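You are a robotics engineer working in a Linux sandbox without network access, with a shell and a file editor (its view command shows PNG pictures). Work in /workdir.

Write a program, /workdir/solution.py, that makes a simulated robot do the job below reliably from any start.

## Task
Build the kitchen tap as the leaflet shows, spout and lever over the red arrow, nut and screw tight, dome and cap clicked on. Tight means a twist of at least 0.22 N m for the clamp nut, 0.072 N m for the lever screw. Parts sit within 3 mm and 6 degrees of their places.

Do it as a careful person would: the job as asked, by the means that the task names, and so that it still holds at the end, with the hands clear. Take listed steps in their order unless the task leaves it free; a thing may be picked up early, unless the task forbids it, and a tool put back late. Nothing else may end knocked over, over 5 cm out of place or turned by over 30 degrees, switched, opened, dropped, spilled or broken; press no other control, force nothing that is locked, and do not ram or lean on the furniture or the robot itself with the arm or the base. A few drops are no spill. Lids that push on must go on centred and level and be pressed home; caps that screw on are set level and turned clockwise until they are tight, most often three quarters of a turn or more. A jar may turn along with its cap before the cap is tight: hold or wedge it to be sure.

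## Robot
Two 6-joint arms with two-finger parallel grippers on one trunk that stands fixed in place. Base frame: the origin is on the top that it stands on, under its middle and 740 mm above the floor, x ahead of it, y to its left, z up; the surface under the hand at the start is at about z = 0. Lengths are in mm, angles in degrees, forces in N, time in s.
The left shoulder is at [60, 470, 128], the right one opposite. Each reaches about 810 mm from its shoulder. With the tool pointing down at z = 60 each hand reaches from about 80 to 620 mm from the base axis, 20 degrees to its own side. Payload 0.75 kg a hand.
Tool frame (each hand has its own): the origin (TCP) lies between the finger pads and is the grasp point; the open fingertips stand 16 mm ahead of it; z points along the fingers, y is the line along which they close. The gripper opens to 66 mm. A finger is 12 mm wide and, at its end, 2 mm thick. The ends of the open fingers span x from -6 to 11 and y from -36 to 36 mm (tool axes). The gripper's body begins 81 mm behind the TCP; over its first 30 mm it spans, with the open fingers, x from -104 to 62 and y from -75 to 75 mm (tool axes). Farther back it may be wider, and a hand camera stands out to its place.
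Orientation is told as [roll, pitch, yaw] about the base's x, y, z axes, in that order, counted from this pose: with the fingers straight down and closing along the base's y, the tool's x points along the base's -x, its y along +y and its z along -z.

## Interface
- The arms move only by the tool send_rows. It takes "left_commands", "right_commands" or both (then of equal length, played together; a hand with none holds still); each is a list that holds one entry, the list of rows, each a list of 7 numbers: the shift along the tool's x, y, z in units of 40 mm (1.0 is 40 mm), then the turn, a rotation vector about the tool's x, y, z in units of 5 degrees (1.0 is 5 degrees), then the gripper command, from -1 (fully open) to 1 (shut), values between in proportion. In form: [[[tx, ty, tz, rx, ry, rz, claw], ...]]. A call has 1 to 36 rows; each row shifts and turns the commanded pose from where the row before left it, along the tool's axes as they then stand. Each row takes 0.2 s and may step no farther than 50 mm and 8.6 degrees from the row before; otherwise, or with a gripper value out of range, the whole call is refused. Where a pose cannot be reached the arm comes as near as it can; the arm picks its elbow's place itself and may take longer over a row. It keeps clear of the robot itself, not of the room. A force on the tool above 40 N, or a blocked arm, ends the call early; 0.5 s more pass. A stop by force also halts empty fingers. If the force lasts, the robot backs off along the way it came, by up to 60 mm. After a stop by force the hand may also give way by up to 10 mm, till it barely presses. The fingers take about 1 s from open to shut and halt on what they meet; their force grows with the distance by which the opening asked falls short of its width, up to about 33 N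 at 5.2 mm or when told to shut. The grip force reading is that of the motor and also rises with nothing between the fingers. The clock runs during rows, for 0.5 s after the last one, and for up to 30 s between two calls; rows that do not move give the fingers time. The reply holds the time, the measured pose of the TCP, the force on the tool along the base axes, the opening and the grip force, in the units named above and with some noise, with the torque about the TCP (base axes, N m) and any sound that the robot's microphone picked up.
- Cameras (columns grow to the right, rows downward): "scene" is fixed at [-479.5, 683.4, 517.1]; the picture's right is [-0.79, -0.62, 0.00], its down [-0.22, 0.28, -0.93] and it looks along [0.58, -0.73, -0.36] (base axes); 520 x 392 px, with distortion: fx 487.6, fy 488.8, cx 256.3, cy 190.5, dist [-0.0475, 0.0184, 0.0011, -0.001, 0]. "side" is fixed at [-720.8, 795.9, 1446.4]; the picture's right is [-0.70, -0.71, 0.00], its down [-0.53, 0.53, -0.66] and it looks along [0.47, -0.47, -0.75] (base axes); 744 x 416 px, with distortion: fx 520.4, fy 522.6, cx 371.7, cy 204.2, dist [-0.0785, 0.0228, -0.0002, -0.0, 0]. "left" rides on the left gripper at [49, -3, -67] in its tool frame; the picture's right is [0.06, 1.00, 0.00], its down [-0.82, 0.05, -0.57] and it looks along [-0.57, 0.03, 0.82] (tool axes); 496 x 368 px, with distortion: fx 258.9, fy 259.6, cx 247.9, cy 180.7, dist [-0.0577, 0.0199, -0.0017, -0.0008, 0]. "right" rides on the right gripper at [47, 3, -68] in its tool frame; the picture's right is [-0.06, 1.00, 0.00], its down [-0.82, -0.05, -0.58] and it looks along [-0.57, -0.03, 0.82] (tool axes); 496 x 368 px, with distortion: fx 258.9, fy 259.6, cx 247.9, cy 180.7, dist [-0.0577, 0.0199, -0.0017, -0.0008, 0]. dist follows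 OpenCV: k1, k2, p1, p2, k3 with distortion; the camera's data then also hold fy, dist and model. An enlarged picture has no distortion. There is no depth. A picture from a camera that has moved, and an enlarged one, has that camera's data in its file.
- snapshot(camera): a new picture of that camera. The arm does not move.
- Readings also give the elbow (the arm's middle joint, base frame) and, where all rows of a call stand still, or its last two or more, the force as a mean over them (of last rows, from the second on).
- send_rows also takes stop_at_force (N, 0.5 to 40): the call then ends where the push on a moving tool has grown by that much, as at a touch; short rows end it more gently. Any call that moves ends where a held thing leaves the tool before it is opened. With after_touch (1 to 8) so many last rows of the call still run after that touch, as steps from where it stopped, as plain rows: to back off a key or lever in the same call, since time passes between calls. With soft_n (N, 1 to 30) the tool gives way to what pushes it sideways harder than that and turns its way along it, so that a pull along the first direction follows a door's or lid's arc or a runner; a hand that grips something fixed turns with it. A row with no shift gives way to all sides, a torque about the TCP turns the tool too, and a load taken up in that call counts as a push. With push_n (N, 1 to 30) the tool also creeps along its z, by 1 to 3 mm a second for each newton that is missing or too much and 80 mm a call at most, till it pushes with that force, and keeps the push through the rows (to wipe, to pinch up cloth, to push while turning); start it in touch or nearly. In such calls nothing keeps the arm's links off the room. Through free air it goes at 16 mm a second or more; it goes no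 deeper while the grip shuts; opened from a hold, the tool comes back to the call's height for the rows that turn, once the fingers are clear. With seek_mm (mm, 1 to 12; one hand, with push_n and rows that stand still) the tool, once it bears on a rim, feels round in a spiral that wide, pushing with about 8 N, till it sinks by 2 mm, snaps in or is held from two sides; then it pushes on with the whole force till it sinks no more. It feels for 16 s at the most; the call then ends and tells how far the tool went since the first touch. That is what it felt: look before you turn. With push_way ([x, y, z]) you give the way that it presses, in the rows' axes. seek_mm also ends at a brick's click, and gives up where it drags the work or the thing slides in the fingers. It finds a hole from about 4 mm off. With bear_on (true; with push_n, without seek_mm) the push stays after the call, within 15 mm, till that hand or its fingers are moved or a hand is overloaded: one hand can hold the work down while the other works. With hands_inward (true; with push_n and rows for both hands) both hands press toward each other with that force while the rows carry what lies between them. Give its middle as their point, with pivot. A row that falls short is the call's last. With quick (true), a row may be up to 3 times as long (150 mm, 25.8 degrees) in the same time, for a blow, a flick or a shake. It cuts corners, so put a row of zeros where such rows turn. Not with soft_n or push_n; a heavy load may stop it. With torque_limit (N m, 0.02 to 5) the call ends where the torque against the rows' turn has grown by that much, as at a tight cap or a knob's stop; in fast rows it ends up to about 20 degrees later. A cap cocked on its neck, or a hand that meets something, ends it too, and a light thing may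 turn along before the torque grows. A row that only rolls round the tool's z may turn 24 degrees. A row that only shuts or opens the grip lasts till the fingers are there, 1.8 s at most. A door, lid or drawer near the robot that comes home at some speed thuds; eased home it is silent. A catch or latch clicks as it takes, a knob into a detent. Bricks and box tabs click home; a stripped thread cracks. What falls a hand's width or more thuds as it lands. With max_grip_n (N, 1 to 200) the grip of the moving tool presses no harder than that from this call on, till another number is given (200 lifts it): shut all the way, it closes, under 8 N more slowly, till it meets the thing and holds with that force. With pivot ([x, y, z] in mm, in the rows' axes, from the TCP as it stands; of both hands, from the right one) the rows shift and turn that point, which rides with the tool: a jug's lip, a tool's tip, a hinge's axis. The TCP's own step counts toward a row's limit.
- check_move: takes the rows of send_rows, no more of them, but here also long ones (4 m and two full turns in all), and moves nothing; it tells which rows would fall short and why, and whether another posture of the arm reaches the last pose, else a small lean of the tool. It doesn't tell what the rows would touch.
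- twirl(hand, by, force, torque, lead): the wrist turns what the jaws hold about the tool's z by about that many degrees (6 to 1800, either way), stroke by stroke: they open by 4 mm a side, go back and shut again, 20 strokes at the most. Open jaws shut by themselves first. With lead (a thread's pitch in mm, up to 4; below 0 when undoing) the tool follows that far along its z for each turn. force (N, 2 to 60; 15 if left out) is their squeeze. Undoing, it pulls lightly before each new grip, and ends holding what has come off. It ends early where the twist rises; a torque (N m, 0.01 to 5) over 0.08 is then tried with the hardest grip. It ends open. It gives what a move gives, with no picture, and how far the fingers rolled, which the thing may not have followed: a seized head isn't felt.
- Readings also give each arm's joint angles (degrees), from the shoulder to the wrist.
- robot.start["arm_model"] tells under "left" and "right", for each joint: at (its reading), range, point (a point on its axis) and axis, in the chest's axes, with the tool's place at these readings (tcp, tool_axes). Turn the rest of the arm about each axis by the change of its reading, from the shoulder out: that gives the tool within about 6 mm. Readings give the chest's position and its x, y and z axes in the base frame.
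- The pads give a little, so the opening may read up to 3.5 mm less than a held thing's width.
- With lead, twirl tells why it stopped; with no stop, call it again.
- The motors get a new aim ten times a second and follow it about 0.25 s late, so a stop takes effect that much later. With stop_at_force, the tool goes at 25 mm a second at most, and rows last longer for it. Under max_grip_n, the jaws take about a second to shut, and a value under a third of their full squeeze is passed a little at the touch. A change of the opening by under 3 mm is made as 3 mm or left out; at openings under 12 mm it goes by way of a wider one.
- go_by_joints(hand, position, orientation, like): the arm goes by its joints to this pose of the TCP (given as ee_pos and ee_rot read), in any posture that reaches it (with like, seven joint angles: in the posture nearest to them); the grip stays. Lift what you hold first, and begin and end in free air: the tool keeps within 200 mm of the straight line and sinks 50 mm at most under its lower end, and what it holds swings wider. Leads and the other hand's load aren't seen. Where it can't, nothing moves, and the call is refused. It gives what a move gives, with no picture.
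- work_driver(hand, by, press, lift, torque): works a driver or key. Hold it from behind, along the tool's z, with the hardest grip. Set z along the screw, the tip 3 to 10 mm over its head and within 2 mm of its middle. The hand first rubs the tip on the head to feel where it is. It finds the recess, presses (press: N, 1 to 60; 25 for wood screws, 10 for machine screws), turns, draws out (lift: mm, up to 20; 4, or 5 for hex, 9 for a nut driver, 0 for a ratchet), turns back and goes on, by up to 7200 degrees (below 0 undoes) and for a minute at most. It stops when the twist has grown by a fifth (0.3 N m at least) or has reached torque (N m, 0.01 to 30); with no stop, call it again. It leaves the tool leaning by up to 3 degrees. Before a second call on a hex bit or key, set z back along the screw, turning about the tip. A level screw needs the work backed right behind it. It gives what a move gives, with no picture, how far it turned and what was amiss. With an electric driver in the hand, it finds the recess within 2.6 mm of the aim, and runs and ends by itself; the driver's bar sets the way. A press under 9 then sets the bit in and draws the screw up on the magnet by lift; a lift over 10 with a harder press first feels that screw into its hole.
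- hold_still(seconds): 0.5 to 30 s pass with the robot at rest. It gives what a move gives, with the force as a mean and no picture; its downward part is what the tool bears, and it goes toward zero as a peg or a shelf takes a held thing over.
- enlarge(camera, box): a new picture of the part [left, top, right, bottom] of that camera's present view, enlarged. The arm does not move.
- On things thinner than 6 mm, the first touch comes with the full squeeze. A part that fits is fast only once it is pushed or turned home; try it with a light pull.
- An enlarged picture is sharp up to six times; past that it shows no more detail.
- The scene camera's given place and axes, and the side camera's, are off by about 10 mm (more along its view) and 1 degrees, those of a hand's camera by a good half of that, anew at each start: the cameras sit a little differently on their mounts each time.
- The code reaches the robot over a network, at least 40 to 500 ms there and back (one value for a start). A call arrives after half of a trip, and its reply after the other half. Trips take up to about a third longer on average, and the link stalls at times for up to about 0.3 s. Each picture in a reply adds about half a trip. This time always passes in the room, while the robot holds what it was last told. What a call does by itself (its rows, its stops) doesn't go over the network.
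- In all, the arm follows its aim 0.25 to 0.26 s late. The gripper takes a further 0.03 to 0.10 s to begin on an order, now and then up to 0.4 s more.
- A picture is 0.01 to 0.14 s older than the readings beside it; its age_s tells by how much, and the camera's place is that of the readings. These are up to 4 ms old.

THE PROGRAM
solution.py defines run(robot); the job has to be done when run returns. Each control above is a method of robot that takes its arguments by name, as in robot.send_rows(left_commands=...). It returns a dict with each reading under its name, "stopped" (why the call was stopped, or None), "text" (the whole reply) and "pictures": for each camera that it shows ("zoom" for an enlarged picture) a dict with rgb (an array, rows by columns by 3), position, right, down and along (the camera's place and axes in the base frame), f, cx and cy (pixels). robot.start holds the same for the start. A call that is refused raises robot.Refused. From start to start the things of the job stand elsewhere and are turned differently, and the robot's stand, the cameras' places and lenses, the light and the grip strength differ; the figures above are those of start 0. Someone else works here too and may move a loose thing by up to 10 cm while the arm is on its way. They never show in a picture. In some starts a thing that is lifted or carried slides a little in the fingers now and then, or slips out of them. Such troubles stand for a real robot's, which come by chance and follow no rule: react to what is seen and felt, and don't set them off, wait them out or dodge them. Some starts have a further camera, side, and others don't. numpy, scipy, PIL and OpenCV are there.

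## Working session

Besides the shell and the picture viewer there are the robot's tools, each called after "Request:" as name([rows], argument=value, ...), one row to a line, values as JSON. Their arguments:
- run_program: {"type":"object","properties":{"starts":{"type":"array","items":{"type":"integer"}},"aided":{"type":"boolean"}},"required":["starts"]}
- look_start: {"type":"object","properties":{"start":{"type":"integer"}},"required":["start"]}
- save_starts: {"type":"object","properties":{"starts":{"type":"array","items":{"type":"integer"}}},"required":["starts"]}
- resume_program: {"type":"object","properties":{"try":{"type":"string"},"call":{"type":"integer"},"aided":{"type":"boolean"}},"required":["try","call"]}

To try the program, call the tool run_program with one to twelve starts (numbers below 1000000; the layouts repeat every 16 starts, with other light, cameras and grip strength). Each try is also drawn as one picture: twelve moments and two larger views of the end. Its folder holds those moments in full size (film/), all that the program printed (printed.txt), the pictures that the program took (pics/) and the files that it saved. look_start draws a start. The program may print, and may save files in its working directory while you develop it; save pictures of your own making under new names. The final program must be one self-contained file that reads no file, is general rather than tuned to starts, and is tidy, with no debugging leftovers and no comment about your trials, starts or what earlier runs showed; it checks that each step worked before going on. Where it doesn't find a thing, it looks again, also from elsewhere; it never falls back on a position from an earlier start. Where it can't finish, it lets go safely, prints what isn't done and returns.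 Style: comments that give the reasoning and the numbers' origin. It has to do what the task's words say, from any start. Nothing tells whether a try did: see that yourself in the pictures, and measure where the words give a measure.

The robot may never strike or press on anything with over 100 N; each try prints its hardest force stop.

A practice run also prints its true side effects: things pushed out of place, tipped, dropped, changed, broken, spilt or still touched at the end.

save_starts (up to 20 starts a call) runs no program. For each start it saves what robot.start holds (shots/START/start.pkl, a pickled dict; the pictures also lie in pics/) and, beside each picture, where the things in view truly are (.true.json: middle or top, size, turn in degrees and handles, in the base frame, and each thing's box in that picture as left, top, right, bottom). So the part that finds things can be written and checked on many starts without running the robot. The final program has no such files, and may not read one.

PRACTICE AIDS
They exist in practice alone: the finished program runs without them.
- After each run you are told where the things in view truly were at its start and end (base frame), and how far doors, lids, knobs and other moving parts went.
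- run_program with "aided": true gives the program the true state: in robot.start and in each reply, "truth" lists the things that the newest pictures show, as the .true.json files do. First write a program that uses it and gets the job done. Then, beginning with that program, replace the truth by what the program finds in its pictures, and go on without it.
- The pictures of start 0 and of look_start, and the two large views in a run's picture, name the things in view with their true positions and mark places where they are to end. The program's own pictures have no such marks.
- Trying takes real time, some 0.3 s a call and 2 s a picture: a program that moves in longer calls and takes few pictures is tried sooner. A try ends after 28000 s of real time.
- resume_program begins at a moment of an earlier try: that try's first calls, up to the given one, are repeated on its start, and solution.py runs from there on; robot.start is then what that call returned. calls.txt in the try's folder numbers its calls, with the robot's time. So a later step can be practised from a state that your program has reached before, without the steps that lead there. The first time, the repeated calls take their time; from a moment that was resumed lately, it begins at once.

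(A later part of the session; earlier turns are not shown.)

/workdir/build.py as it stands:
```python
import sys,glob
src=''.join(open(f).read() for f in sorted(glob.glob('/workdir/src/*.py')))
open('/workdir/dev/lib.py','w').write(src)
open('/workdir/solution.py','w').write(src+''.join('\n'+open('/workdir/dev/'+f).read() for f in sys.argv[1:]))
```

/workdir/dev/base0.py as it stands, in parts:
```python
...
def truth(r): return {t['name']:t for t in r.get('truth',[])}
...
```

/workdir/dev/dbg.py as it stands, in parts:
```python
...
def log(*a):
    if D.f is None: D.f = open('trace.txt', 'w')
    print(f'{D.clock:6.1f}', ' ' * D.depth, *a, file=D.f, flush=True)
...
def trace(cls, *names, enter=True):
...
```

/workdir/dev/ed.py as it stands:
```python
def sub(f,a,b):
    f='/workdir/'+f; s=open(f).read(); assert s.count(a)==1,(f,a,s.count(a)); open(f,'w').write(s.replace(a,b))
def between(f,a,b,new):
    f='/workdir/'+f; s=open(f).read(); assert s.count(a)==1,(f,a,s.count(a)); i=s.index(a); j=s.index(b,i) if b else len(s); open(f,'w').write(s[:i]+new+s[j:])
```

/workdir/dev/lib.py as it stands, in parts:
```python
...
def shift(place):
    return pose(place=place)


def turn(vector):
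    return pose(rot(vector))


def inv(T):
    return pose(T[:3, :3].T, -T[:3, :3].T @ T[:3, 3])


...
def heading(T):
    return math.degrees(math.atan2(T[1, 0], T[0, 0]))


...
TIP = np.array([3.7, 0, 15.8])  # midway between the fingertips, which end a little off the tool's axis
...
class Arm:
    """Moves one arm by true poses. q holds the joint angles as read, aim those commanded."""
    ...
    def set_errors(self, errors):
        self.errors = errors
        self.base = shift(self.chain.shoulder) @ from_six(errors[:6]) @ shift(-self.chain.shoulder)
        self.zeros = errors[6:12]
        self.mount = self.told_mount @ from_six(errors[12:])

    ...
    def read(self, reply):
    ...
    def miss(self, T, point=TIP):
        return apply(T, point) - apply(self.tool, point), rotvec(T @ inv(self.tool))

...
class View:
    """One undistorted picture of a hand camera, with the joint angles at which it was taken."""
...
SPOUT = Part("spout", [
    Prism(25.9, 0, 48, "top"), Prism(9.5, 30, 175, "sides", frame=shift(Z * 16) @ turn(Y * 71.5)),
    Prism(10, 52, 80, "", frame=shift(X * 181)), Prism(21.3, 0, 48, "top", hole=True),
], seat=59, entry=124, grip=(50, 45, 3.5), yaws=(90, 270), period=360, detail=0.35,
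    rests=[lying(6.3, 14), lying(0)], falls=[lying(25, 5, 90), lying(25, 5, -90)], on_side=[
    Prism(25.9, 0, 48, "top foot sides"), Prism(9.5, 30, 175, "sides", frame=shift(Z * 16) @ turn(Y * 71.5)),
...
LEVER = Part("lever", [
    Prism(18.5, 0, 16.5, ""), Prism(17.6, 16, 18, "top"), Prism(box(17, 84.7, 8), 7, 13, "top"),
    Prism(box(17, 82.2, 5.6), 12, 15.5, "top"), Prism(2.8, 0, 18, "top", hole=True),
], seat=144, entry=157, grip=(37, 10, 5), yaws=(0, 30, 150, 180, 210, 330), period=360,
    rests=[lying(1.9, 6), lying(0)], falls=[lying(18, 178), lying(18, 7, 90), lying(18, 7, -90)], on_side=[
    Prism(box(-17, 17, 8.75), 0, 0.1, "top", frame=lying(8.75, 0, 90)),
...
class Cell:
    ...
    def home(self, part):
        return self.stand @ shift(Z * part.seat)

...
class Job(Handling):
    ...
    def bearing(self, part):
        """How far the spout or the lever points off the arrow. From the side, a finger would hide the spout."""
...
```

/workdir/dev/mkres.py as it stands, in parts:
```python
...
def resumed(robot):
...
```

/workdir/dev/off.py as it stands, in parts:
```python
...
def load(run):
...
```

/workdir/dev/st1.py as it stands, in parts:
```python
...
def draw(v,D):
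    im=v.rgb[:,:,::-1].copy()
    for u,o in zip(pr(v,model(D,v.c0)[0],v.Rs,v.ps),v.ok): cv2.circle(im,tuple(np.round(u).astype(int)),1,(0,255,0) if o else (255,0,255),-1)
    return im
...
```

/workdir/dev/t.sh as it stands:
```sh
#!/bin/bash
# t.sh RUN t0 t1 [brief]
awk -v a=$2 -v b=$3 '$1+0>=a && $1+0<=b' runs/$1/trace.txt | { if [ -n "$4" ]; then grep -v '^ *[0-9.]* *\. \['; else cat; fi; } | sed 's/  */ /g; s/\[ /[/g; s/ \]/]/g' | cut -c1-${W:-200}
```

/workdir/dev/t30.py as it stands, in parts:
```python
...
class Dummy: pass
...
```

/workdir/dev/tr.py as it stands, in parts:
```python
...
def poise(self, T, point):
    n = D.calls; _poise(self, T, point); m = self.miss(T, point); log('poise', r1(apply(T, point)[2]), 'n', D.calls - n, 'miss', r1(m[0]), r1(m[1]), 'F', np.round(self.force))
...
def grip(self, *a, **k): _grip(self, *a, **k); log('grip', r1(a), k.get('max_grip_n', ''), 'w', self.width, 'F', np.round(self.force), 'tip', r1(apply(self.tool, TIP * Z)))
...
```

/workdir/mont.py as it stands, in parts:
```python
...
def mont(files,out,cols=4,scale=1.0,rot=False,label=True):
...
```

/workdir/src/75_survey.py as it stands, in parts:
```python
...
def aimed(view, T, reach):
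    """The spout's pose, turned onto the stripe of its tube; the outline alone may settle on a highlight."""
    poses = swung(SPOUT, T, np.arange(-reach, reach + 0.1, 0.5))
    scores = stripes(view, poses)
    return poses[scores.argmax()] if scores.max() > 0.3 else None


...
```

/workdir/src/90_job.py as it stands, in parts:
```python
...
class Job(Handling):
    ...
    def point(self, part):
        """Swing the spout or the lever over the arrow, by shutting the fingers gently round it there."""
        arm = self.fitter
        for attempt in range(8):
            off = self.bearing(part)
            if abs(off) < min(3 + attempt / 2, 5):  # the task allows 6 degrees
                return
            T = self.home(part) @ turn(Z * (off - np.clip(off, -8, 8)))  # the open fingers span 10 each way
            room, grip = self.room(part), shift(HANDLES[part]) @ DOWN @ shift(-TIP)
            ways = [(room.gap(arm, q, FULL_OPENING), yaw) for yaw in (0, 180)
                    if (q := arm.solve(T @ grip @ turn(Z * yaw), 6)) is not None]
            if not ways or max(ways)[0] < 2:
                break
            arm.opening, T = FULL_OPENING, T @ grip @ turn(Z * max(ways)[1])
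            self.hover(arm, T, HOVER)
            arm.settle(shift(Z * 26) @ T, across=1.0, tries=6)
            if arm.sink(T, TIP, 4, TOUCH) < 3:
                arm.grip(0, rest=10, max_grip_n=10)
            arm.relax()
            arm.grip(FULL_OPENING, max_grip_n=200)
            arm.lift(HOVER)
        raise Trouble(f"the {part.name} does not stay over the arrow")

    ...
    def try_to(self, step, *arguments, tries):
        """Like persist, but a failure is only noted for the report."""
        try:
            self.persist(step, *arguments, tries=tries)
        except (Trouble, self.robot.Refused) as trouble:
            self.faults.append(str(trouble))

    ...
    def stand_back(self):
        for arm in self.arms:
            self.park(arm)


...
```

```bash
cd /workdir && python3 - <<'E'
import sys; sys.path.insert(0,'dev')
from ed import *
sub('src/90_job.py','''                arm.grip(0, rest=10, max_grip_n=10)
''','''                arm.grip(0, rest=10, max_grip_n=10)
                drawn = arm.miss(T)[0] @ T[:3, 1]  # a stiff part draws the soft arm aside instead
                arm.poise(arm.tool @ shift(Y * drawn), TIP)
''')
E
python3 dev/mkres.py 049_start232 1094 && cat > dev/x13.py <<'E'
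def main(robot):
    c = resumed(robot); c.busy = c.fitter
    c.try_to(c.point, LEVER, tries=2); c.stand_back(); print(c.setbacks, c.faults)
E
grep -n "def fitter" -A6 src/*.py; python3 build.py dbg.py aid.py tr.py res.py x13.py
```

```text
enlarge None True
src/75_survey.py:159:    def fitter(self):
src/75_survey.py-160-        """Only the nearer arm reaches the top of the tap with its fingers upright."""
src/75_survey.py-161-        return self.nearest(self.stand[:3, 3])[0]
src/75_survey.py-162-
src/75_survey.py-163-    def on_tap(self, part):
src/75_survey.py-164-        T = self.places.get(part)
src/75_survey.py-165-        return T is not None and np.linalg.norm((T - self.stand)[:2, 3]) < 5 and T[2, 3] > SLAB_TOP - 3
```

Request:
resume_program(try="049_start232", call=1094, aided=true)

```text
start 232: the program ran to its end; ended at 1476 s after 41 calls; force stops 0; side effects: none; picture: runs/050_start232/film.png
truly, at the start (base frame, mm): base ring middle [185.0, 371.0, 5.0], turned -116.0 degrees; tap spout middle [333.0, 209.0, 28.0], turned 90.0 degrees; slip ring middle [215.0, 270.0, 15.0], turned -90.0 degrees; tap cartridge middle [161.0, 48.0, 33.0], turned 1.0 degrees; tap lever middle [263.0, -418.0, 7.0], turned 121.0 degrees; clamp nut middle [282.0, -297.0, 7.0], turned -177.0 degrees; dome cover middle [118.0, -219.0, 12.0], turned -14.0 degrees; lever screw middle [276.0, -121.0, 3.0], turned -121.0 degrees; lever cap middle [222.0, -132.0, 5.0], turned 86.0 degrees; cross screwdriver middle [409.0, -235.0, 106.0], turned 92.0 degrees; leaflet middle [577.0, 125.0, 133.0], turned -81.0 degrees
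truly, at the end (base frame, mm): base ring middle [280.0, 11.0, 55.0], turned -147.0 degrees; tap spout middle [279.0, 94.0, 101.0], turned -89.0 degrees; slip ring middle [280.0, 10.0, 109.0], turned -44.0 degrees; tap cartridge middle [280.0, 9.0, 124.0], turned -92.0 degrees; tap lever middle [280.0, 43.0, 153.0], turned -90.0 degrees; clamp nut middle [280.0, 10.0, 122.0], turned 134.0 degrees; dome cover middle [280.0, 10.0, 124.0], turned 133.0 degrees; lever cap middle [280.0, 10.0, 167.0], turned 158.0 degrees; cross screwdriver middle [409.0, -235.0, 106.0], turned 92.0 degrees
[] []
```

```bash
cd /workdir && bash dev/t.sh 050_start232 0 9999 b | grep -v "fit v" | cut -c1-170; python3 - <<'E'
import pickle,numpy as np
L=pickle.load(open('runs/050_start232/log.pkl','rb'))
for n,kw,r in L[12:]:
    if 'left_ee_pos' in r: print(r['clock'],r['left_ee_pos'],r['left_force'],r['left_width'])
E
ls runs/050_start232
```

```text
1426.7 RESULT lever [-0.4 -2. 2.9] h8.0 l3.0 ([276.0, 43.0, 153.0], 97.0, 0, [144.0, 162.0]) 
1434.4 settle True 5 [0.2 0.2 -1.1] [0.1 -0.2 -0.]
1440.7 sink 151.0 n 7 miss [0.3 -0.1 -0.3] [0. -0. -0.] F [1. -2. 3.]
1447.0 grip [0.] 10 w 16.5 F [-2. -0. 2.] tip [273.1 74. 147.6]
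1464.5 poise 147.5 n 19 miss [0.4 0.5 -0.2] [1.1 -0.2 0.8] F [-8. -3. 2.]
1468.5 grip [66.] 200 w 65.9 F [-1. 1. -1.] tip [278.8 73.3 147.6]
1471.7 RESULT lever [0.7 -0.1 -0.1] h0.3 l0.2 ([280.0, 43.0, 153.0], 90.0, 0, [144.0, 162.0]) 
1476.0 cpu 1
1438.0 [277.7, 71.8, 177.3] [1.0, -1.9, 3.5] 65.5
1438.9 [277.6, 71.8, 172.3] [-0.2, -0.7, 3.8] 65.5
1439.8 [277.6, 72.1, 169.1] [0.7, -1.4, 2.8] 65.5
1440.7 [277.5, 71.9, 166.3] [0.9, -1.8, 3.4] 65.5
1447.0 [271.8, 69.8, 162.5] [-2.8, -0.3, 2.4] 16.5
1447.9 [271.8, 69.8, 162.6] [-3.0, -1.9, -0.1] 16.5
1448.8 [271.9, 69.8, 162.6] [-2.3, -2.8, -0.1] 16.5
1449.8 [271.9, 69.8, 162.6] [-4.9, -0.1, 0.8] 16.5
1450.7 [272.0, 69.8, 162.6] [-3.7, -0.6, 1.0] 16.5
1451.6 [272.3, 69.8, 162.5] [-4.4, -2.7, 5.2] 16.5
1452.5 [272.4, 69.6, 162.7] [-4.9, -1.3, 4.0] 16.4
1453.4 [272.6, 69.6, 162.7] [-6.5, -0.6, 1.9] 16.4
1454.3 [273.2, 69.9, 162.8] [-6.1, -1.3, 4.6] 16.2
1455.2 [273.4, 70.0, 162.8] [-7.9, 1.3, 2.5] 16.2
1456.1 [273.9, 69.9, 162.8] [-5.0, -1.2, 6.8] 16.2
1457.0 [274.1, 69.9, 162.8] [-8.3, 1.4, 4.9] 16.2
1457.8 [276.0, 69.5, 162.6] [-7.8, 0.1, 5.8] 16.1
1459.2 [276.3, 69.4, 162.6] [-8.6, 1.3, -0.4] 15.8
1460.1 [276.4, 69.4, 162.6] [-8.8, -0.2, 0.3] 15.8
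1461.0 [276.5, 69.5, 162.6] [-9.5, 2.3, -1.3] 15.8
1461.8 [276.5, 69.5, 162.6] [-10.0, 0.3, -0.7] 15.8
1462.7 [276.6, 69.5, 162.6] [-8.7, -1.5, -0.1] 15.8
1463.6 [277.4, 69.6, 162.7] [-8.7, -2.7, 1.8] 15.7
1464.5 [277.6, 69.6, 162.7] [-7.8, -3.5, 2.6] 15.7
1465.8 [277.7, 69.4, 162.5] [1.3, -3.0, 7.5] 15.7
1468.5 [277.7, 69.4, 162.5] [-1.3, 0.8, 0.3] 65.9
1470.2 [277.1, 70.9, 201.8] [-0.6, 0.2, -4.1] 65.9
1471.7 [274.7, 89.4, 229.8] [3.4, -5.6, 2.9] 65.9
1476.0 [313.1, 432.4, 317.9] [5.4, -0.4, 3.2] 65.9
calls.txt
film
film.png
log.pkl
pics
printed.txt
solution.py
state.pkl
trace.txt
```

```bash
cd /workdir && cat > dev/t33.py <<'E'
"""true yaws of cartridge, nut, lever, screw at the stages"""
import sys,pickle,re,glob,os
for d in sorted(sum((glob.glob('runs/'+p+'*') for p in sys.argv[1:]),[])):
    if not os.path.exists(d+'/log.pkl'): continue
    L=pickle.load(open(d+'/log.pkl','rb')); tr=open(d+'/trace.txt').read()
    marks=[]
    for pat in (r'===== clamp.*#(\d+)',r'===== dome.*#(\d+)',r'===== screw.*#(\d+)',r'===== cap.*#(\d+)',r'point\(lever\) #(\d+)'):
        m=re.findall(pat,tr); marks.append(int(m[0])+(2 if 'point' in pat else 0) if m else None)
    marks.append(len(L))
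    out=[]
    for n in marks:
        if n is None: continue
        T={}
        for _,_,r in L[:n]:
            for t in r.get('truth',[]): T[t['name']]=t
        g=lambda k,o=0: f"{(T[k]['yaw']+o+180)%360-180:.0f}" if k in T and T[k]['centre'][2]>90 else '.'
        out.append(','.join((g('tap cartridge',90),g('clamp nut'),g('tap lever',90),g('lever screw'))))
    print(d[5:],' | '.join(out))
E
python3 dev/t33.py 034 038 041 049
```

```text
034_start110 -177,.,.,.
034_start111 -1,.,.,. | -1,-103,.,. | -1,-103,-1,. | -2,-103,-2,177 | -2,-103,-2,177 | -2,-103,-2,177
034_start112 1,.,.,. | 1,8,.,. | 1,8,1,. | 0,8,0,-177 | 0,8,0,-177 | 0,8,0,-177
034_start113 -2,.,.,. | -2,-111,.,. | -2,-111,-2,. | -3,-111,-3,-143 | -3,-111,-3,-143 | -3,-111,-3,-143
034_start114 -1,.,.,. | -1,46,.,. | -1,46,-1,. | -2,46,-2,179 | -2,46,-2,179 | -2,46,-2,179
034_start115 0,.,.,. | 0,47,.,. | 0,47,0,. | -1,47,4,158 | -1,47,4,158 | -2,47,2,157
034_start116 -2,.,.,. | -2,-75,.,. | -2,-75,.,.
034_start117 -1,.,.,. | -2,-105,.,. | -2,-105,-2,. | -3,-104,-2,-45 | -3,-104,-2,-45 | -3,-104,-1,-44
034_start118 1,.,.,. | 1,-177,.,. | 1,-177,1,. | 0,-177,0,-140 | 0,-177,0,-140 | 0,-177,0,-140
034_start119 -1,.,.,. | -1,76,.,. | -1,76,-1,. | -2,76,3,161 | -2,76,3,161 | -2,75,2,161
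038_start120 .,.,.,.
038_start121 3,.,.,. | 2,17,.,. | 2,17,2,. | 1,17,1,-138 | 1,17,1,-138 | 1,17,1,-138
038_start122 -3,.,.,. | -3,-135,.,. | -3,-135,-3,. | -4,-135,-4,-146 | -4,-135,-4,-146 | -1,-133,-1,-144
038_start123 1,.,.,. | 0,47,.,. | 0,47,0,. | -1,47,-1,-37 | -1,47,-1,-37 | -1,47,-1,-37
038_start124 -1,.,.,. | -1,-13,.,. | -1,-13,-1,. | -3,-13,-3,-165 | -3,-13,-3,-165 | -1,-12,-1,-163
038_start125 -2,.,.,. | -2,17,.,. | -2,17,-2,. | -3,17,-3,-163 | -3,17,-3,-163 | -3,17,-3,-163
038_start126 -2,.,.,. | -3,-104,.,. | -3,-104,-3,. | -4,-104,-4,-157 | -4,-104,-4,-157 | -1,-102,-1,-154
038_start127 -1,.,.,. | -1,-103,.,. | -1,-103,-1,. | -3,-103,-3,143 | -3,-103,-3,143 | -1,-102,-1,145
038_start128 1,.,.,. | 1,18,.,. | 1,18,1,. | 0,18,0,174 | 0,18,0,174 | 0,18,0,174
038_start129 0,.,.,. | 0,-103,.,. | 0,-103,0,. | -2,-103,-2,-134 | -2,-103,-2,-134 | -2,-103,-2,-134
041_start130 0,.,.,. | -1,-104,.,. | -1,-104,-1,. | -1,-104,-1,-157 | -1,-104,-1,-157 | 0,-103,0,-156
041_start131 0,.,.,. | 0,-14,.,. | 0,-14,0,. | -2,-14,-2,62 | -2,-14,-2,62 | -2,-13,-1,63
041_start132 0,.,.,. | 0,-45,.,. | 0,-45,0,. | -2,-45,0,-146 | -2,-45,0,-146 | -2,-45,0,-146
041_start134 -1,.,.,. | -1,167,.,. | -1,167,-1,. | -3,167,-2,-150 | -3,167,-2,-150 | -3,167,-2,-150
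041_start136 2,.,.,. | 2,137,.,. | 2,137,2,. | 0,137,0,-166 | 0,137,0,-166 | 0,137,0,-166
041_start138 0,.,.,. | 0,-134,.,. | 0,-134,0,. | -2,-134,-1,57 | -2,-134,-1,57 | -2,-134,-1,57
041_start139 2,.,.,. | 1,46,.,. | 1,46,1,. | -1,46,-1,-132 | -1,46,-1,-132 | -1,46,-1,-132
041_start143 3,.,.,. | 3,-103,.,. | 3,-103,3,. | 1,-103,3,53 | 1,-103,3,53 | 1,-103,3,53
041_start152 -2,.,.,. | -2,136,.,. | -2,136,-2,. | -3,136,-3,78 | -3,136,-3,78 | -1,137,-1,80
041_start168 1,.,.,. | 1,137,.,. | 1,137,1,. | 0,137,4,106 | 0,137,4,106 | -2,137,2,104
049_start224 1,.,.,. | 1,8,.,. | 1,8,1,. | 0,8,0,-140 | 0,8,0,-140 | 0,8,0,-140
049_start225 0,.,.,. | 0,-118,.,. | 0,-118,0,. | -2,-118,-2,-138 | -2,-118,-2,-138 | -2,-118,-2,-138
049_start226 -2,.,.,. | -2,-105,.,. | -2,-105,-2,. | -3,-104,-3,-95 | -3,-104,-3,-95 | -1,-103,-1,-93
049_start227 1,.,.,. | 1,17,.,. | 1,17,1,. | -1,17,0,84 | -1,17,0,84 | -1,17,0,84
049_start228 .,.,.,. | .,.,.,. | -2,-101,-2,. | -3,-101,-3,-157 | -3,-101,-3,-157 | 0,-100,0,-154
049_start229 1,.,.,. | 0,-1,.,. | 0,-1,0,. | -2,-1,-2,-178 | -2,-1,-2,-178 | -2,-1,-2,-178
049_start230 -1,.,.,. | -2,167,.,. | -2,167,-2,. | -3,167,-3,-177 | -3,167,-3,-177 | -1,169,-1,-174
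049_start231 1,.,.,. | 1,106,.,. | 1,106,1,. | -1,106,0,-153 | -1,106,0,-153 | -1,106,0,-153
049_start232 3,.,.,. | 3,137,.,. | 3,137,3,. | 2,137,7,78 | 2,137,7,78 | 0,136,4,76
049_start233 -1,.,.,. | -2,-13,.,. | -2,-13,-2,. | -3,-13,-3,-163 | -3,-13,-3,-163 | -2,-12,-1,-162
```

```bash
cd /workdir && cat > dev/t34.py <<'E'
"""nut: twist against true yaw in the last strokes"""
import sys,pickle,re,numpy as np
from scipy.spatial.transform import Rotation
name=sys.argv[1]
for d in sys.argv[2:]:
    d='runs/'+d
    L=pickle.load(open(d+'/log.pkl','rb')); tr=open(d+'/trace.txt').read()
    a=int(re.findall(r'tighten\(%s\) #(\d+)'%name,tr)[0]); b=int(re.findall(r'===== %s.*#(\d+)'%('dome' if name!='screw' else 'cap'),tr)[0])
    out=[]
    for n,kw,r in L[a:b]:
        if 'left_ee_pos' not in r or n!='send_rows': continue
        rows=np.array(kw['left_commands'][0])
        if rows[0,6]<0.99 or rows[:,5].sum()<=0: continue
        t=[t for t in r.get('truth',[]) if t['name']==('clamp nut' if name!='screw' else 'lever screw')]
        out.append(f"{r['left_joint angles'][6]:.0f}/{t[0]['yaw'] if t else None}/{r['left_moment'][2]:.2f}")
    print(d,' '.join(out[-45:]))
E
python3 dev/t34.py 'clamp nut' 049_start230 049_start226 049_start232 049_start228 049_start227
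```

```text
runs/049_start230 -140/-119.0/0.04 -139/-45.0/0.02 -139/31.0/0.03 -79/170.0/-0.26 147/170.0/0.37 145/170.0/0.32 144/170.0/0.27 142/170.0/0.11 140/170.0/0.14 139/170.0/0.10 138/170.0/0.31 137/170.0/0.40 136/170.0/0.46 134/169.0/0.54 147/168.0/0.39 146/168.0/0.37 144/168.0/0.33 142/168.0/0.26 140/168.0/0.08 139/168.0/0.14 137/168.0/0.09 136/168.0/0.25 135/168.0/0.46 134/168.0/0.40 133/168.0/0.55 132/167.0/0.64
runs/049_start226 -140/-29.0/0.04 -139/46.0/0.05 -140/122.0/0.07 -81/-103.0/-0.14 145/-103.0/0.26 144/-103.0/0.44 142/-103.0/0.34 140/-103.0/0.37 138/-104.0/0.28 137/-104.0/0.23 135/-104.0/0.11 133/-104.0/0.05 132/-104.0/0.12 132/-104.0/0.41 131/-104.0/0.61 130/-104.0/0.64 145/-104.0/0.33 144/-105.0/0.45
runs/049_start232 -140/-159.0/0.06 -139/-84.0/0.06 -140/-23.0/0.05 -42/152.0/-0.06 154/152.0/0.02 153/150.0/0.06 151/149.0/0.08 150/148.0/0.07 149/146.0/0.12 147/145.0/0.14 146/143.0/0.20 145/142.0/0.29 144/141.0/0.37 142/140.0/0.43 142/139.0/0.50 140/137.0/0.58 156/137.0/0.32 155/137.0/0.45
runs/049_start228 -139/None/0.01 -139/None/0.10 -139/None/0.04 -77/None/-0.25 153/None/0.29 152/None/0.50 153/None/0.29 152/None/0.47
runs/049_start227 -139/97.0/0.07 -139/159.0/0.01 -139/-142.0/0.04 -48/18.0/-0.30 155/18.0/0.28 154/18.0/0.34 152/18.0/0.35 150/18.0/0.22 149/18.0/0.12 147/18.0/0.15 145/18.0/0.09 144/18.0/0.15 143/18.0/0.30 142/18.0/0.34 141/18.0/0.43 140/18.0/0.50 138/17.0/0.60 155/17.0/0.40
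```

```bash
cd /workdir && python3 - <<'E'
import glob,re,os,pickle
for d in sorted(glob.glob('runs/03[48]*')+glob.glob('runs/04[19]*')):
    tr=open(d+'/trace.txt').read()
    segs=re.findall(r'bearing\(spout\).*?bearing -> (\S+)',tr,re.S)
    L=pickle.load(open(d+'/log.pkl','rb')); T={}
    for _,_,r in L:
        for t in r.get('truth',[]): T[t['name']]=t
    s=T['tap spout']; print(d[5:],segs,'true',s['yaw']+90,round(s['centre'][0]/50-0.6)*50+30-s['centre'][0], end=' || ')
E
```

```text
034_start110 ['-2.00'] true -1.0 -1.0 || 034_start111 ['-1.50', '-2.00'] true -1.0 -1.0 || 034_start112 ['-0.50', '-0.50'] true 1.0 1.0 || 034_start113 ['-1.00', '-1.00'] true 0.0 1.0 || 034_start114 ['-2.00', '-1.50'] true 0.0 0.0 || 034_start115 ['-1.00', '-1.50'] true -1.0 -1.0 || 034_start116 ['-1.50'] true 0.0 -1.0 || 034_start117 ['-2.00', '-0.50'] true 1.0 1.0 || 034_start118 ['0.00', '-3.00', '-1.00'] true 0.0 1.0 || 034_start119 ['0.50', '0.50'] true 2.0 2.0 || 038_start120 [] true 180.0 -3.0 || 038_start121 ['0.00', '1.00'] true 1.0 1.0 || 038_start122 ['-1.50', '-1.50'] true 0.0 0.0 || 038_start123 ['0.00', '0.00'] true 1.0 2.0 || 038_start124 ['9.00', '0.50', '1.00'] true 2.0 4.0 || 038_start125 ['-1.50', '-1.50'] true 0.0 0.0 || 038_start126 ['-2.00', '-2.00'] true -1.0 -1.0 || 038_start127 ['-2.50', '-1.50'] true 0.0 -1.0 || 038_start128 ['-1.50', '-1.50'] true 0.0 0.0 || 038_start129 ['-3.00', '-1.00', '-1.50'] true 0.0 0.0 || 041_start130 ['0.00', '-0.50'] true 1.0 1.0 || 041_start131 ['0.50', '0.50'] true 2.0 3.0 || 041_start132 ['-2.00', '-2.00'] true 0.0 -1.0 || 041_start134 ['0.00', '0.50'] true 2.0 2.0 || 041_start136 ['-1.50', '-1.00'] true 0.0 0.0 || 041_start138 ['-1.00', '6.50', '-0.50'] true 1.0 1.0 || 041_start139 ['-1.00', '-1.00'] true 0.0 0.0 || 041_start143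 ['-1.50', '-0.50'] true 1.0 1.0 || 041_start152 ['-2.50', '-2.00'] true -1.0 -1.0 || 041_start168 ['-1.50', '-0.00'] true 2.0 2.0 || 049_start224 ['-1.50', '-1.00'] true 0.0 0.0 || 049_start225 ['-1.50', '-1.50'] true 0.0 0.0 || 049_start226 ['-0.50', '-1.00'] true 0.0 0.0 || 049_start227 ['-1.50', '-1.50'] true 0.0 0.0 || 049_start228 ['-2.00', '-1.50'] true 0.0 -1.0 || 049_start229 ['-2.00', '-2.00'] true -1.0 -1.0 || 049_start230 ['-0.50', '-0.50'] true 1.0 1.0 || 049_start231 ['0.50', '1.00'] true 1.0 1.0 || 049_start232 ['-0.50', '-0.50'] true 1.0 1.0 || 049_start233 ['-1.00', '-0.50'] true 1.0 2.0 || 
```

```bash
cd /workdir && sed -n 60,145p src/75_survey.py; grep -n "^SPOUT" -A12 src/46_parts.py; cat dev/pv.py dev/ds.py
```

```text
    """The pose turned by each of these angles about the upright through the part's mark."""
    return [over(apply(T, part.mark), part, turn(Z * yaw) @ T) for yaw in yaws]


def aimed(view, T, reach):
    """The spout's pose, turned onto the stripe of its tube; the outline alone may settle on a highlight."""
    poses = swung(SPOUT, T, np.arange(-reach, reach + 0.1, 0.5))
    scores = stripes(view, poses)
    return poses[scores.argmax()] if scores.max() > 0.3 else None


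def right_way_round(view, T):
    """The cap's pose, turned over if need be: one face has a bore, and seen edge on, the other one bulges."""
    def bench_over_top(P):
        crown, wall = (view.mask_of([apply(inv(view.camera) @ P, piece.hull)]) for piece in (CROWN, CAP.pieces[0]))
        return tint(view)[crown > wall].sum() / ((crown > wall).sum() + 1)

    towards = unit(apply(inv(T), view.camera[:3, 3]))[2]
    open_side, shut_side = [T, T @ lying(8.5, 180)][::1 if towards < 0 else -1]
    if abs(towards) < 0.25:
        return min(open_side, shut_side, key=bench_over_top)
    return open_side if fit_part(view, BORE, [open_side], 1.5, np.ones(6)).share > 0.5 else shut_side


def with_heading(view, part, T):
    """The pose, if the picture also shows which way the part points, or else None."""
    if part is CAP:
        return right_way_round(view, T)
    if part.toppled(T):
        return T
    if part is SPOUT:
        return aimed(view, T, 15)
    if part is CARTRIDGE:
        poses = [T @ turn(Z * yaw) for yaw in range(0, 360, 90)]  # the stem is square
        keys = [view.mask_of([apply(inv(view.camera) @ P, part.solids[-1])]) for P in poses]
        redness = np.array([(key * (np.log(view.smooth() + 3) @ RED)).sum() / (key.sum() + 1) for key in keys])
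        return poses[redness.argmax()] if redness.max() > max(0, np.sort(redness)[-2]) + 0.2 else None
    if part is LEVER:
        counts = [fit_part(view, part, [T @ turn(Z * yaw)], 1, LYING).count for yaw in (0, 120, 240)]
        return T if counts[0] > max(counts[1:]) + 18 else None
    return T


def fit_lying(view, part, guesses):
    if part is SCREW:
        return fit_screw(view, guesses, 10)
    reach, spread = (0.8 * part.span, LEANING) if part.toppled(guesses[0]) else (10, LYING)
    if part is SPOUT and spread is LYING:
        guesses = [guesses[k] for k in np.argsort(-stripes(view, guesses))[:6]]
    fit = fit_part(view, part, guesses, reach, LYING)
    return max([fit] + [fit_part(view, part, [shift(Z * rise) @ fit.pose], 5, spread) for rise in (-3, 3)], key=worth)


def fit_leaning(view, part, T):
    """The pose of a part that lies about as in T, but has one side up on something."""
    level = T[2, 3] - part.span * lean(T) / 115  # a part that tips on its rim rises by its radius times the angle
    tilts = [shift(Z * (level + part.span * angle / 115)) @ turn(compass(way) * angle)
             for angle in (8, 16) for way in range(0, 360, 30)]
    guesses = [over(apply(T, part.mark), part, tilt @ turn(Z * heading(T))) for tilt in tilts]
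    fit = max((fit_part(view, part, guesses[k::3], 15, LEANING) for k in range(3)), key=worth)
    return fit_part(view, part, [fit.pose @ turn(Z * yaw) for yaw in (0, -5, 5, -10, 10)], 3, LEANING)


def best_of(view, fits):
    """The part whose fit is best, and that fit. Parts are taken to lean only if none fits well as it is."""
    if max(fit.share for _, fit in fits) < 0.7:
        leaning = [(part, fit_leaning(view, part, fit.pose)) for part, fit in fits if lean(fit.pose) < 45]
        fits = fits + [(part, fit) for part, fit in leaning if fit.share > 0.7]
    return max(fits, key=lambda item: item[1].share * (item[1].count > 20))


def identify(view, place, parts, lost=None):
    """Which of these parts lies at a place, and how, or None. The rings are much alike, so the best match counts."""
    def fit_as(part, rests):
        long = part in (SPOUT, LEVER) or 45 < lean(rests[0]) < 135
        yaws = range(0, 360, 5) if long else range(0, part.period or 1, 10)
        poses = [over(place, part, shift(place) @ rest) for rest in rests]
        return fit_lying(view, part, [guess for T in poses for guess in swung(part, T, yaws)])

    ways = {part: [part.rests] + [[fall] for fall in part.falls if part is lost] for part in parts}
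    part, fit = best_of(view, [(part, max((fit_as(part, rests) for rests in ways[part]), key=worth)) for part in parts])
    least = 0.62 if part is not CAP else 0.78 if place[2] > GAP_TOP else 0.68  # the slab's dark spots look like the cap
    return (part, fit.pose) if fit.share > least and fit.count > 20 else None


def extent(part):
131:SPOUT = Part("spout", [
132-    Prism(25.9, 0, 48, "top"), Prism(9.5, 30, 175, "sides", frame=shift(Z * 16) @ turn(Y * 71.5)),
133-    Prism(10, 52, 80, "", frame=shift(X * 181)), Prism(21.3, 0, 48, "top", hole=True),
134-], seat=59, entry=124, grip=(50, 45, 3.5), yaws=(90, 270), period=360, detail=0.35,
135-    rests=[lying(6.3, 14), lying(0)], falls=[lying(25, 5, 90), lying(25, 5, -90)], on_side=[
136-    Prism(25.9, 0, 48, "top foot sides"), Prism(9.5, 30, 175, "sides", frame=shift(Z * 16) @ turn(Y * 71.5)),
137-])
138-SLIP_RING = Part("slip ring", [
139-    Prism(26.0, 0, 5, "top foot"), Prism(21.4, 0, 5, "top", hole=True),
140-], seat=107, entry=124, grip=(50, 4.5, 3.5), rests=[lying(0), lying(12)])
141-CARTRIDGE = Part("cartridge", [
142-    Prism(17.5, 0, 33.5, "top foot sides"), Prism(12.1, 33.5, 48, "top foot sides"),
143-    Prism(box(-4.75, 4.75, 4.75), 48, 66, "top foot sides", YELLOW),
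"""pv.py cols scale RUN idx[r].. RUN idx.. -> v/a.png: pictures by view index, with their fits drawn"""
from ol import *
def views(run):
    S=pickle.load(open(run+'/state.pkl','rb')); L=pickle.load(open(run+'/log.pkl','rb'))
    for c,p in L[0][2]['pictures'].items(): p['rgb']=cv2.imread(f'{run}/pics/000_{c}.png')[:,:,::-1]
    rb=Dummy(); rb.start=L[0][2]; arms={s:Arm(rb,s) for s in('left','right')}
    for s,a in arms.items(): a.set_errors(S['errors'][s])
    files=sorted([f for f in glob.glob(run+'/pics/*.png') if not os.path.basename(f).startswith('000')],key=lambda f:int(os.path.basename(f).split('_')[0])); out=[]
    for d,f in zip(S['views'],files):
        v=View.__new__(View); v.__dict__.update(d); v.rgb=np.ascontiguousarray(cv2.imread(f)[:,:,::-1]); v.arm=arms.get(d['side']); v.part=BYNAME.get(d.get('part')); v.size=np.array(v.rgb.shape[1::-1]); v.index=len(out); v.file=f; v.screens=[]; out.append(v)
    S['arms']=arms; S['robot']=rb
    return S,out
BYNAME={p.name:p for p in PARTS}
if __name__=='__main__':
    ims=[]
    if os.path.exists('v/a.png'): os.remove('v/a.png')
    for i in sys.argv[3:]:
        if '_' in i: S,vs=views('runs/'+i); run=i; continue
        v=vs[int(i.rstrip('r'))]; im=v.rgb[:,:,::-1].copy()
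        for n,T,s,c in ([] if i.endswith('r') else sorted(getattr(v,'fits',[]),key=lambda f:-f[2]*f[3])[:1]):
            if n in BYNAME: draw(v,BYNAME[n].outline,T,hidden=v.fingers(BYNAME[n]),im=im)
        cv2.putText(im,f'{run[9:]}:{v.index} t{v.clock:.0f}',(3,14),0,.5,(0,0,255)); ims.append(cv2.resize(im,(496,368)))
    mont(ims,'v/a.png',int(sys.argv[1]),float(sys.argv[2]))
"""survey dataset"""
from pv import *
exec(open('/workdir/dev/aid.py').read().split('def refresh')[0])
RUNS=sorted(glob.glob('/workdir/runs/023_*'))
def cell(run,cls=None):
    S,vs=views(run); c=(cls or Job)(S['robot']); c.arms=[S['arms']['left'],S['arms']['right']]
    c.calibration=Calibration(c.arms,S['stand']); c.overviews=[vs[i] for i in S['overviews'] if i<68]; c.details=[vs[i] for i in S['details']]
    T={}
    for v in vs[:68]: T.update(getattr(v,'truth',{}))
    c.truth=T; c.true={p:true_pose(T[n]) for n,(p,_) in NAMES.items() if n in T}; c.centres={p:np.array(T[n]['centre']) for n,(p,_) in NAMES.items() if n in T}; c.vs=vs; c.name=run[-2:]
    return c
```

```bash
cd /workdir && export OMP_NUM_THREADS=1 && grep -n "^def stripes" -A22 src/75_survey.py && cat > dev/t35.py <<'E'
"""last bearing(spout) view of each run, with the model's tube at heading 0 drawn"""
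from pv import *
import re
def last_view(run):
    S=pickle.load(open(run+'/state.pkl','rb')); L=pickle.load(open(run+'/log.pkl','rb'))
    t=float(re.findall(r'bearing\(spout\).*?\n *([0-9.]+) +bearing ->',open(run+'/trace.txt').read(),re.S)[-1])
    k=max(i for i,v in enumerate(S['views']) if v['clock']<=t+0.01)
    for c,p in L[0][2]['pictures'].items(): p['rgb']=np.zeros((368,496,3),np.uint8)
    rb=Dummy(); rb.start=L[0][2]; d=S['views'][k]; a=Arm(rb,d['side']); a.set_errors(S['errors'][d['side']])
    f=sorted([f for f in glob.glob(run+'/pics/*.png') if not os.path.basename(f).startswith('000')],key=lambda f:int(os.path.basename(f).split('_')[0]))[k]
    v=View.__new__(View); v.__dict__.update(d); v.rgb=np.ascontiguousarray(cv2.imread(f)[:,:,::-1]); v.arm=a; v.part=None; v.size=np.array(v.rgb.shape[1::-1]); v.screens=[]
    return S,v
if __name__=='__main__':
    ims=[]
    for run in sys.argv[1:]:
        S,v=last_view('runs/'+run); home=S['stand']@shift(Z*SPOUT.seat); t=v.truth['tap spout']; yaw=t['yaw']+90
        im=draw(v,SPOUT.outline,home@turn(Z*yaw),text=f"{run} true {yaw} stand {heading(S['stand']):.1f} got {heading(inv(home)@aimed(v,home,45)):.1f}"); ims.append(im)
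    mont(ims,'v/a.png',2,1.3)
E
python3 dev/t35.py 049_start224 049_start225 049_start228 041_start168
```

```text
44:def stripes(view, poses):
45-    """How plainly the spout's tube shows at each pose: its back mirrors the ceiling, its flanks the bench."""
46-    light, scores = np.where(view.fingers(SPOUT), np.nan, np.log(view.smooth()[..., 0] + 3)), []
47-    for T in poses:
48-        tube = T @ SPOUT.pieces[1].frame
49-        spine = apply(tube, grid(0, 0, np.arange(50, 170, 4)))
50-        sight = unit(view.camera[:3, 3] - spine)
51-        back, aside = spine + 10 * unit(sight + Z), unit(np.cross(tube[:3, 2], sight))
52-        at = view.project(back[:, None] + aside[:, None] * np.arange(-11.5, 12)[:, None]).astype(np.float32)
53-        left, near, far, right = cv2.remap(light, at, None, cv2.INTER_LINEAR, borderValue=np.nan).reshape(-1, 4, 6).mean(2).T
54-        contrast = np.tanh(2 * (near - left)) + np.tanh(2 * (far - right))
55-        scores.append(np.nansum(contrast) / 2 / len(spine))
56-    return np.array(scores)
57-
58-
59-def swung(part, T, yaws):
60-    """The pose turned by each of these angles about the upright through the part's mark."""
61-    return [over(apply(T, part.mark), part, turn(Z * yaw) @ T) for yaw in yaws]
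62-
63-
64-def aimed(view, T, reach):
65-    """The spout's pose, turned onto the stripe of its tube; the outline alone may settle on a highlight."""
66-    poses = swung(SPOUT, T, np.arange(-reach, reach + 0.1, 0.5))Traceback (most recent call last):
  File "/workdir/dev/t35.py", line 16, in <module>
    S,v=last_view('runs/'+run); home=S['stand']@shift(Z*SPOUT.seat); t=v.truth['tap spout']; yaw=t['yaw']+90
        ~~~~~~~~~^^^^^^^^^^^^^
  File "/workdir/dev/t35.py", line 10, in last_view
    f=sorted([f for f in glob.glob(run+'/pics/*.png') if not os.path.basename(f).startswith('000')],key=lambda f:int(os.path.basename(f).split('_')[0]))[k]
      ~~~~~~~~~~~~~~~~~~~~~~~~~~~~~~~~~~~~~~~~~~~~~~~~~~~~~~~~~~~~~~~~~~~~~~~~~~~~~~~~~~~~~~~~~~~~~~~~~~~~~~~~~~~~~~~~~~~~~~~~~~~~~~~~~~~~~~~~~~~~~~~~~~^^^
IndexError: list index out of range
```

View /workdir/v/a.png

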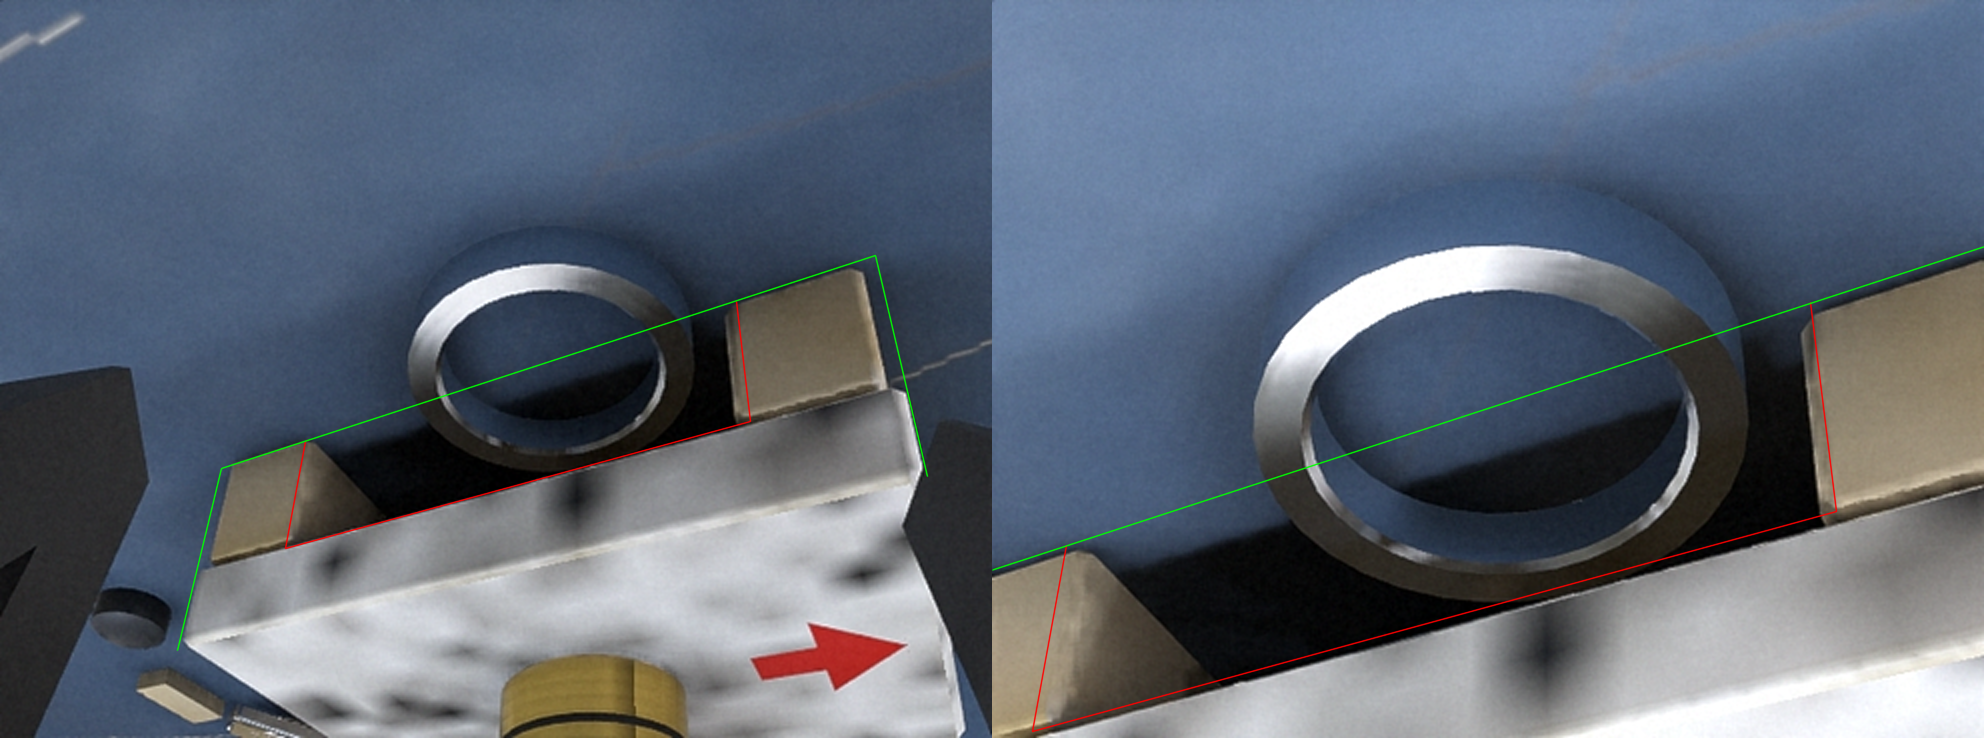

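```bash
cd /workdir && for r in 049_start224 049_start225 049_start228 049_start233 041_start168; do echo $r $(ls runs/$r/pics/*.png | wc -l) $(python3 -c "
import pickle;print(len(pickle.load(open('runs/$r/state.pkl','rb'))['views']))") $(ls runs/$r/pics | sort -n | tail -2 | tr '\n' ' '); done; df -h /workdir | tail -1
```

```text
049_start224 188 184 1193_zoom.json 1193_zoom.png
049_start225 186 182 1145_zoom.json 1145_zoom.png
049_start228 198 194 1125_zoom.json 1125_zoom.png
049_start233 190 186 1173_zoom.json 1173_zoom.png
041_start168 0 184
/dev/vda        252G  5.4G   76G   7% /ls: cannot access 'runs/041_start168/pics/*.png': No such file or directory
ls: cannot access 'runs/041_start168/pics': No such file or directory
```

```bash
cd /workdir && export OMP_NUM_THREADS=1 && rm v/a.png && python3 dev/t35.py 049_start224 049_start225 049_start228 049_start233
```

```text
(no output)
```

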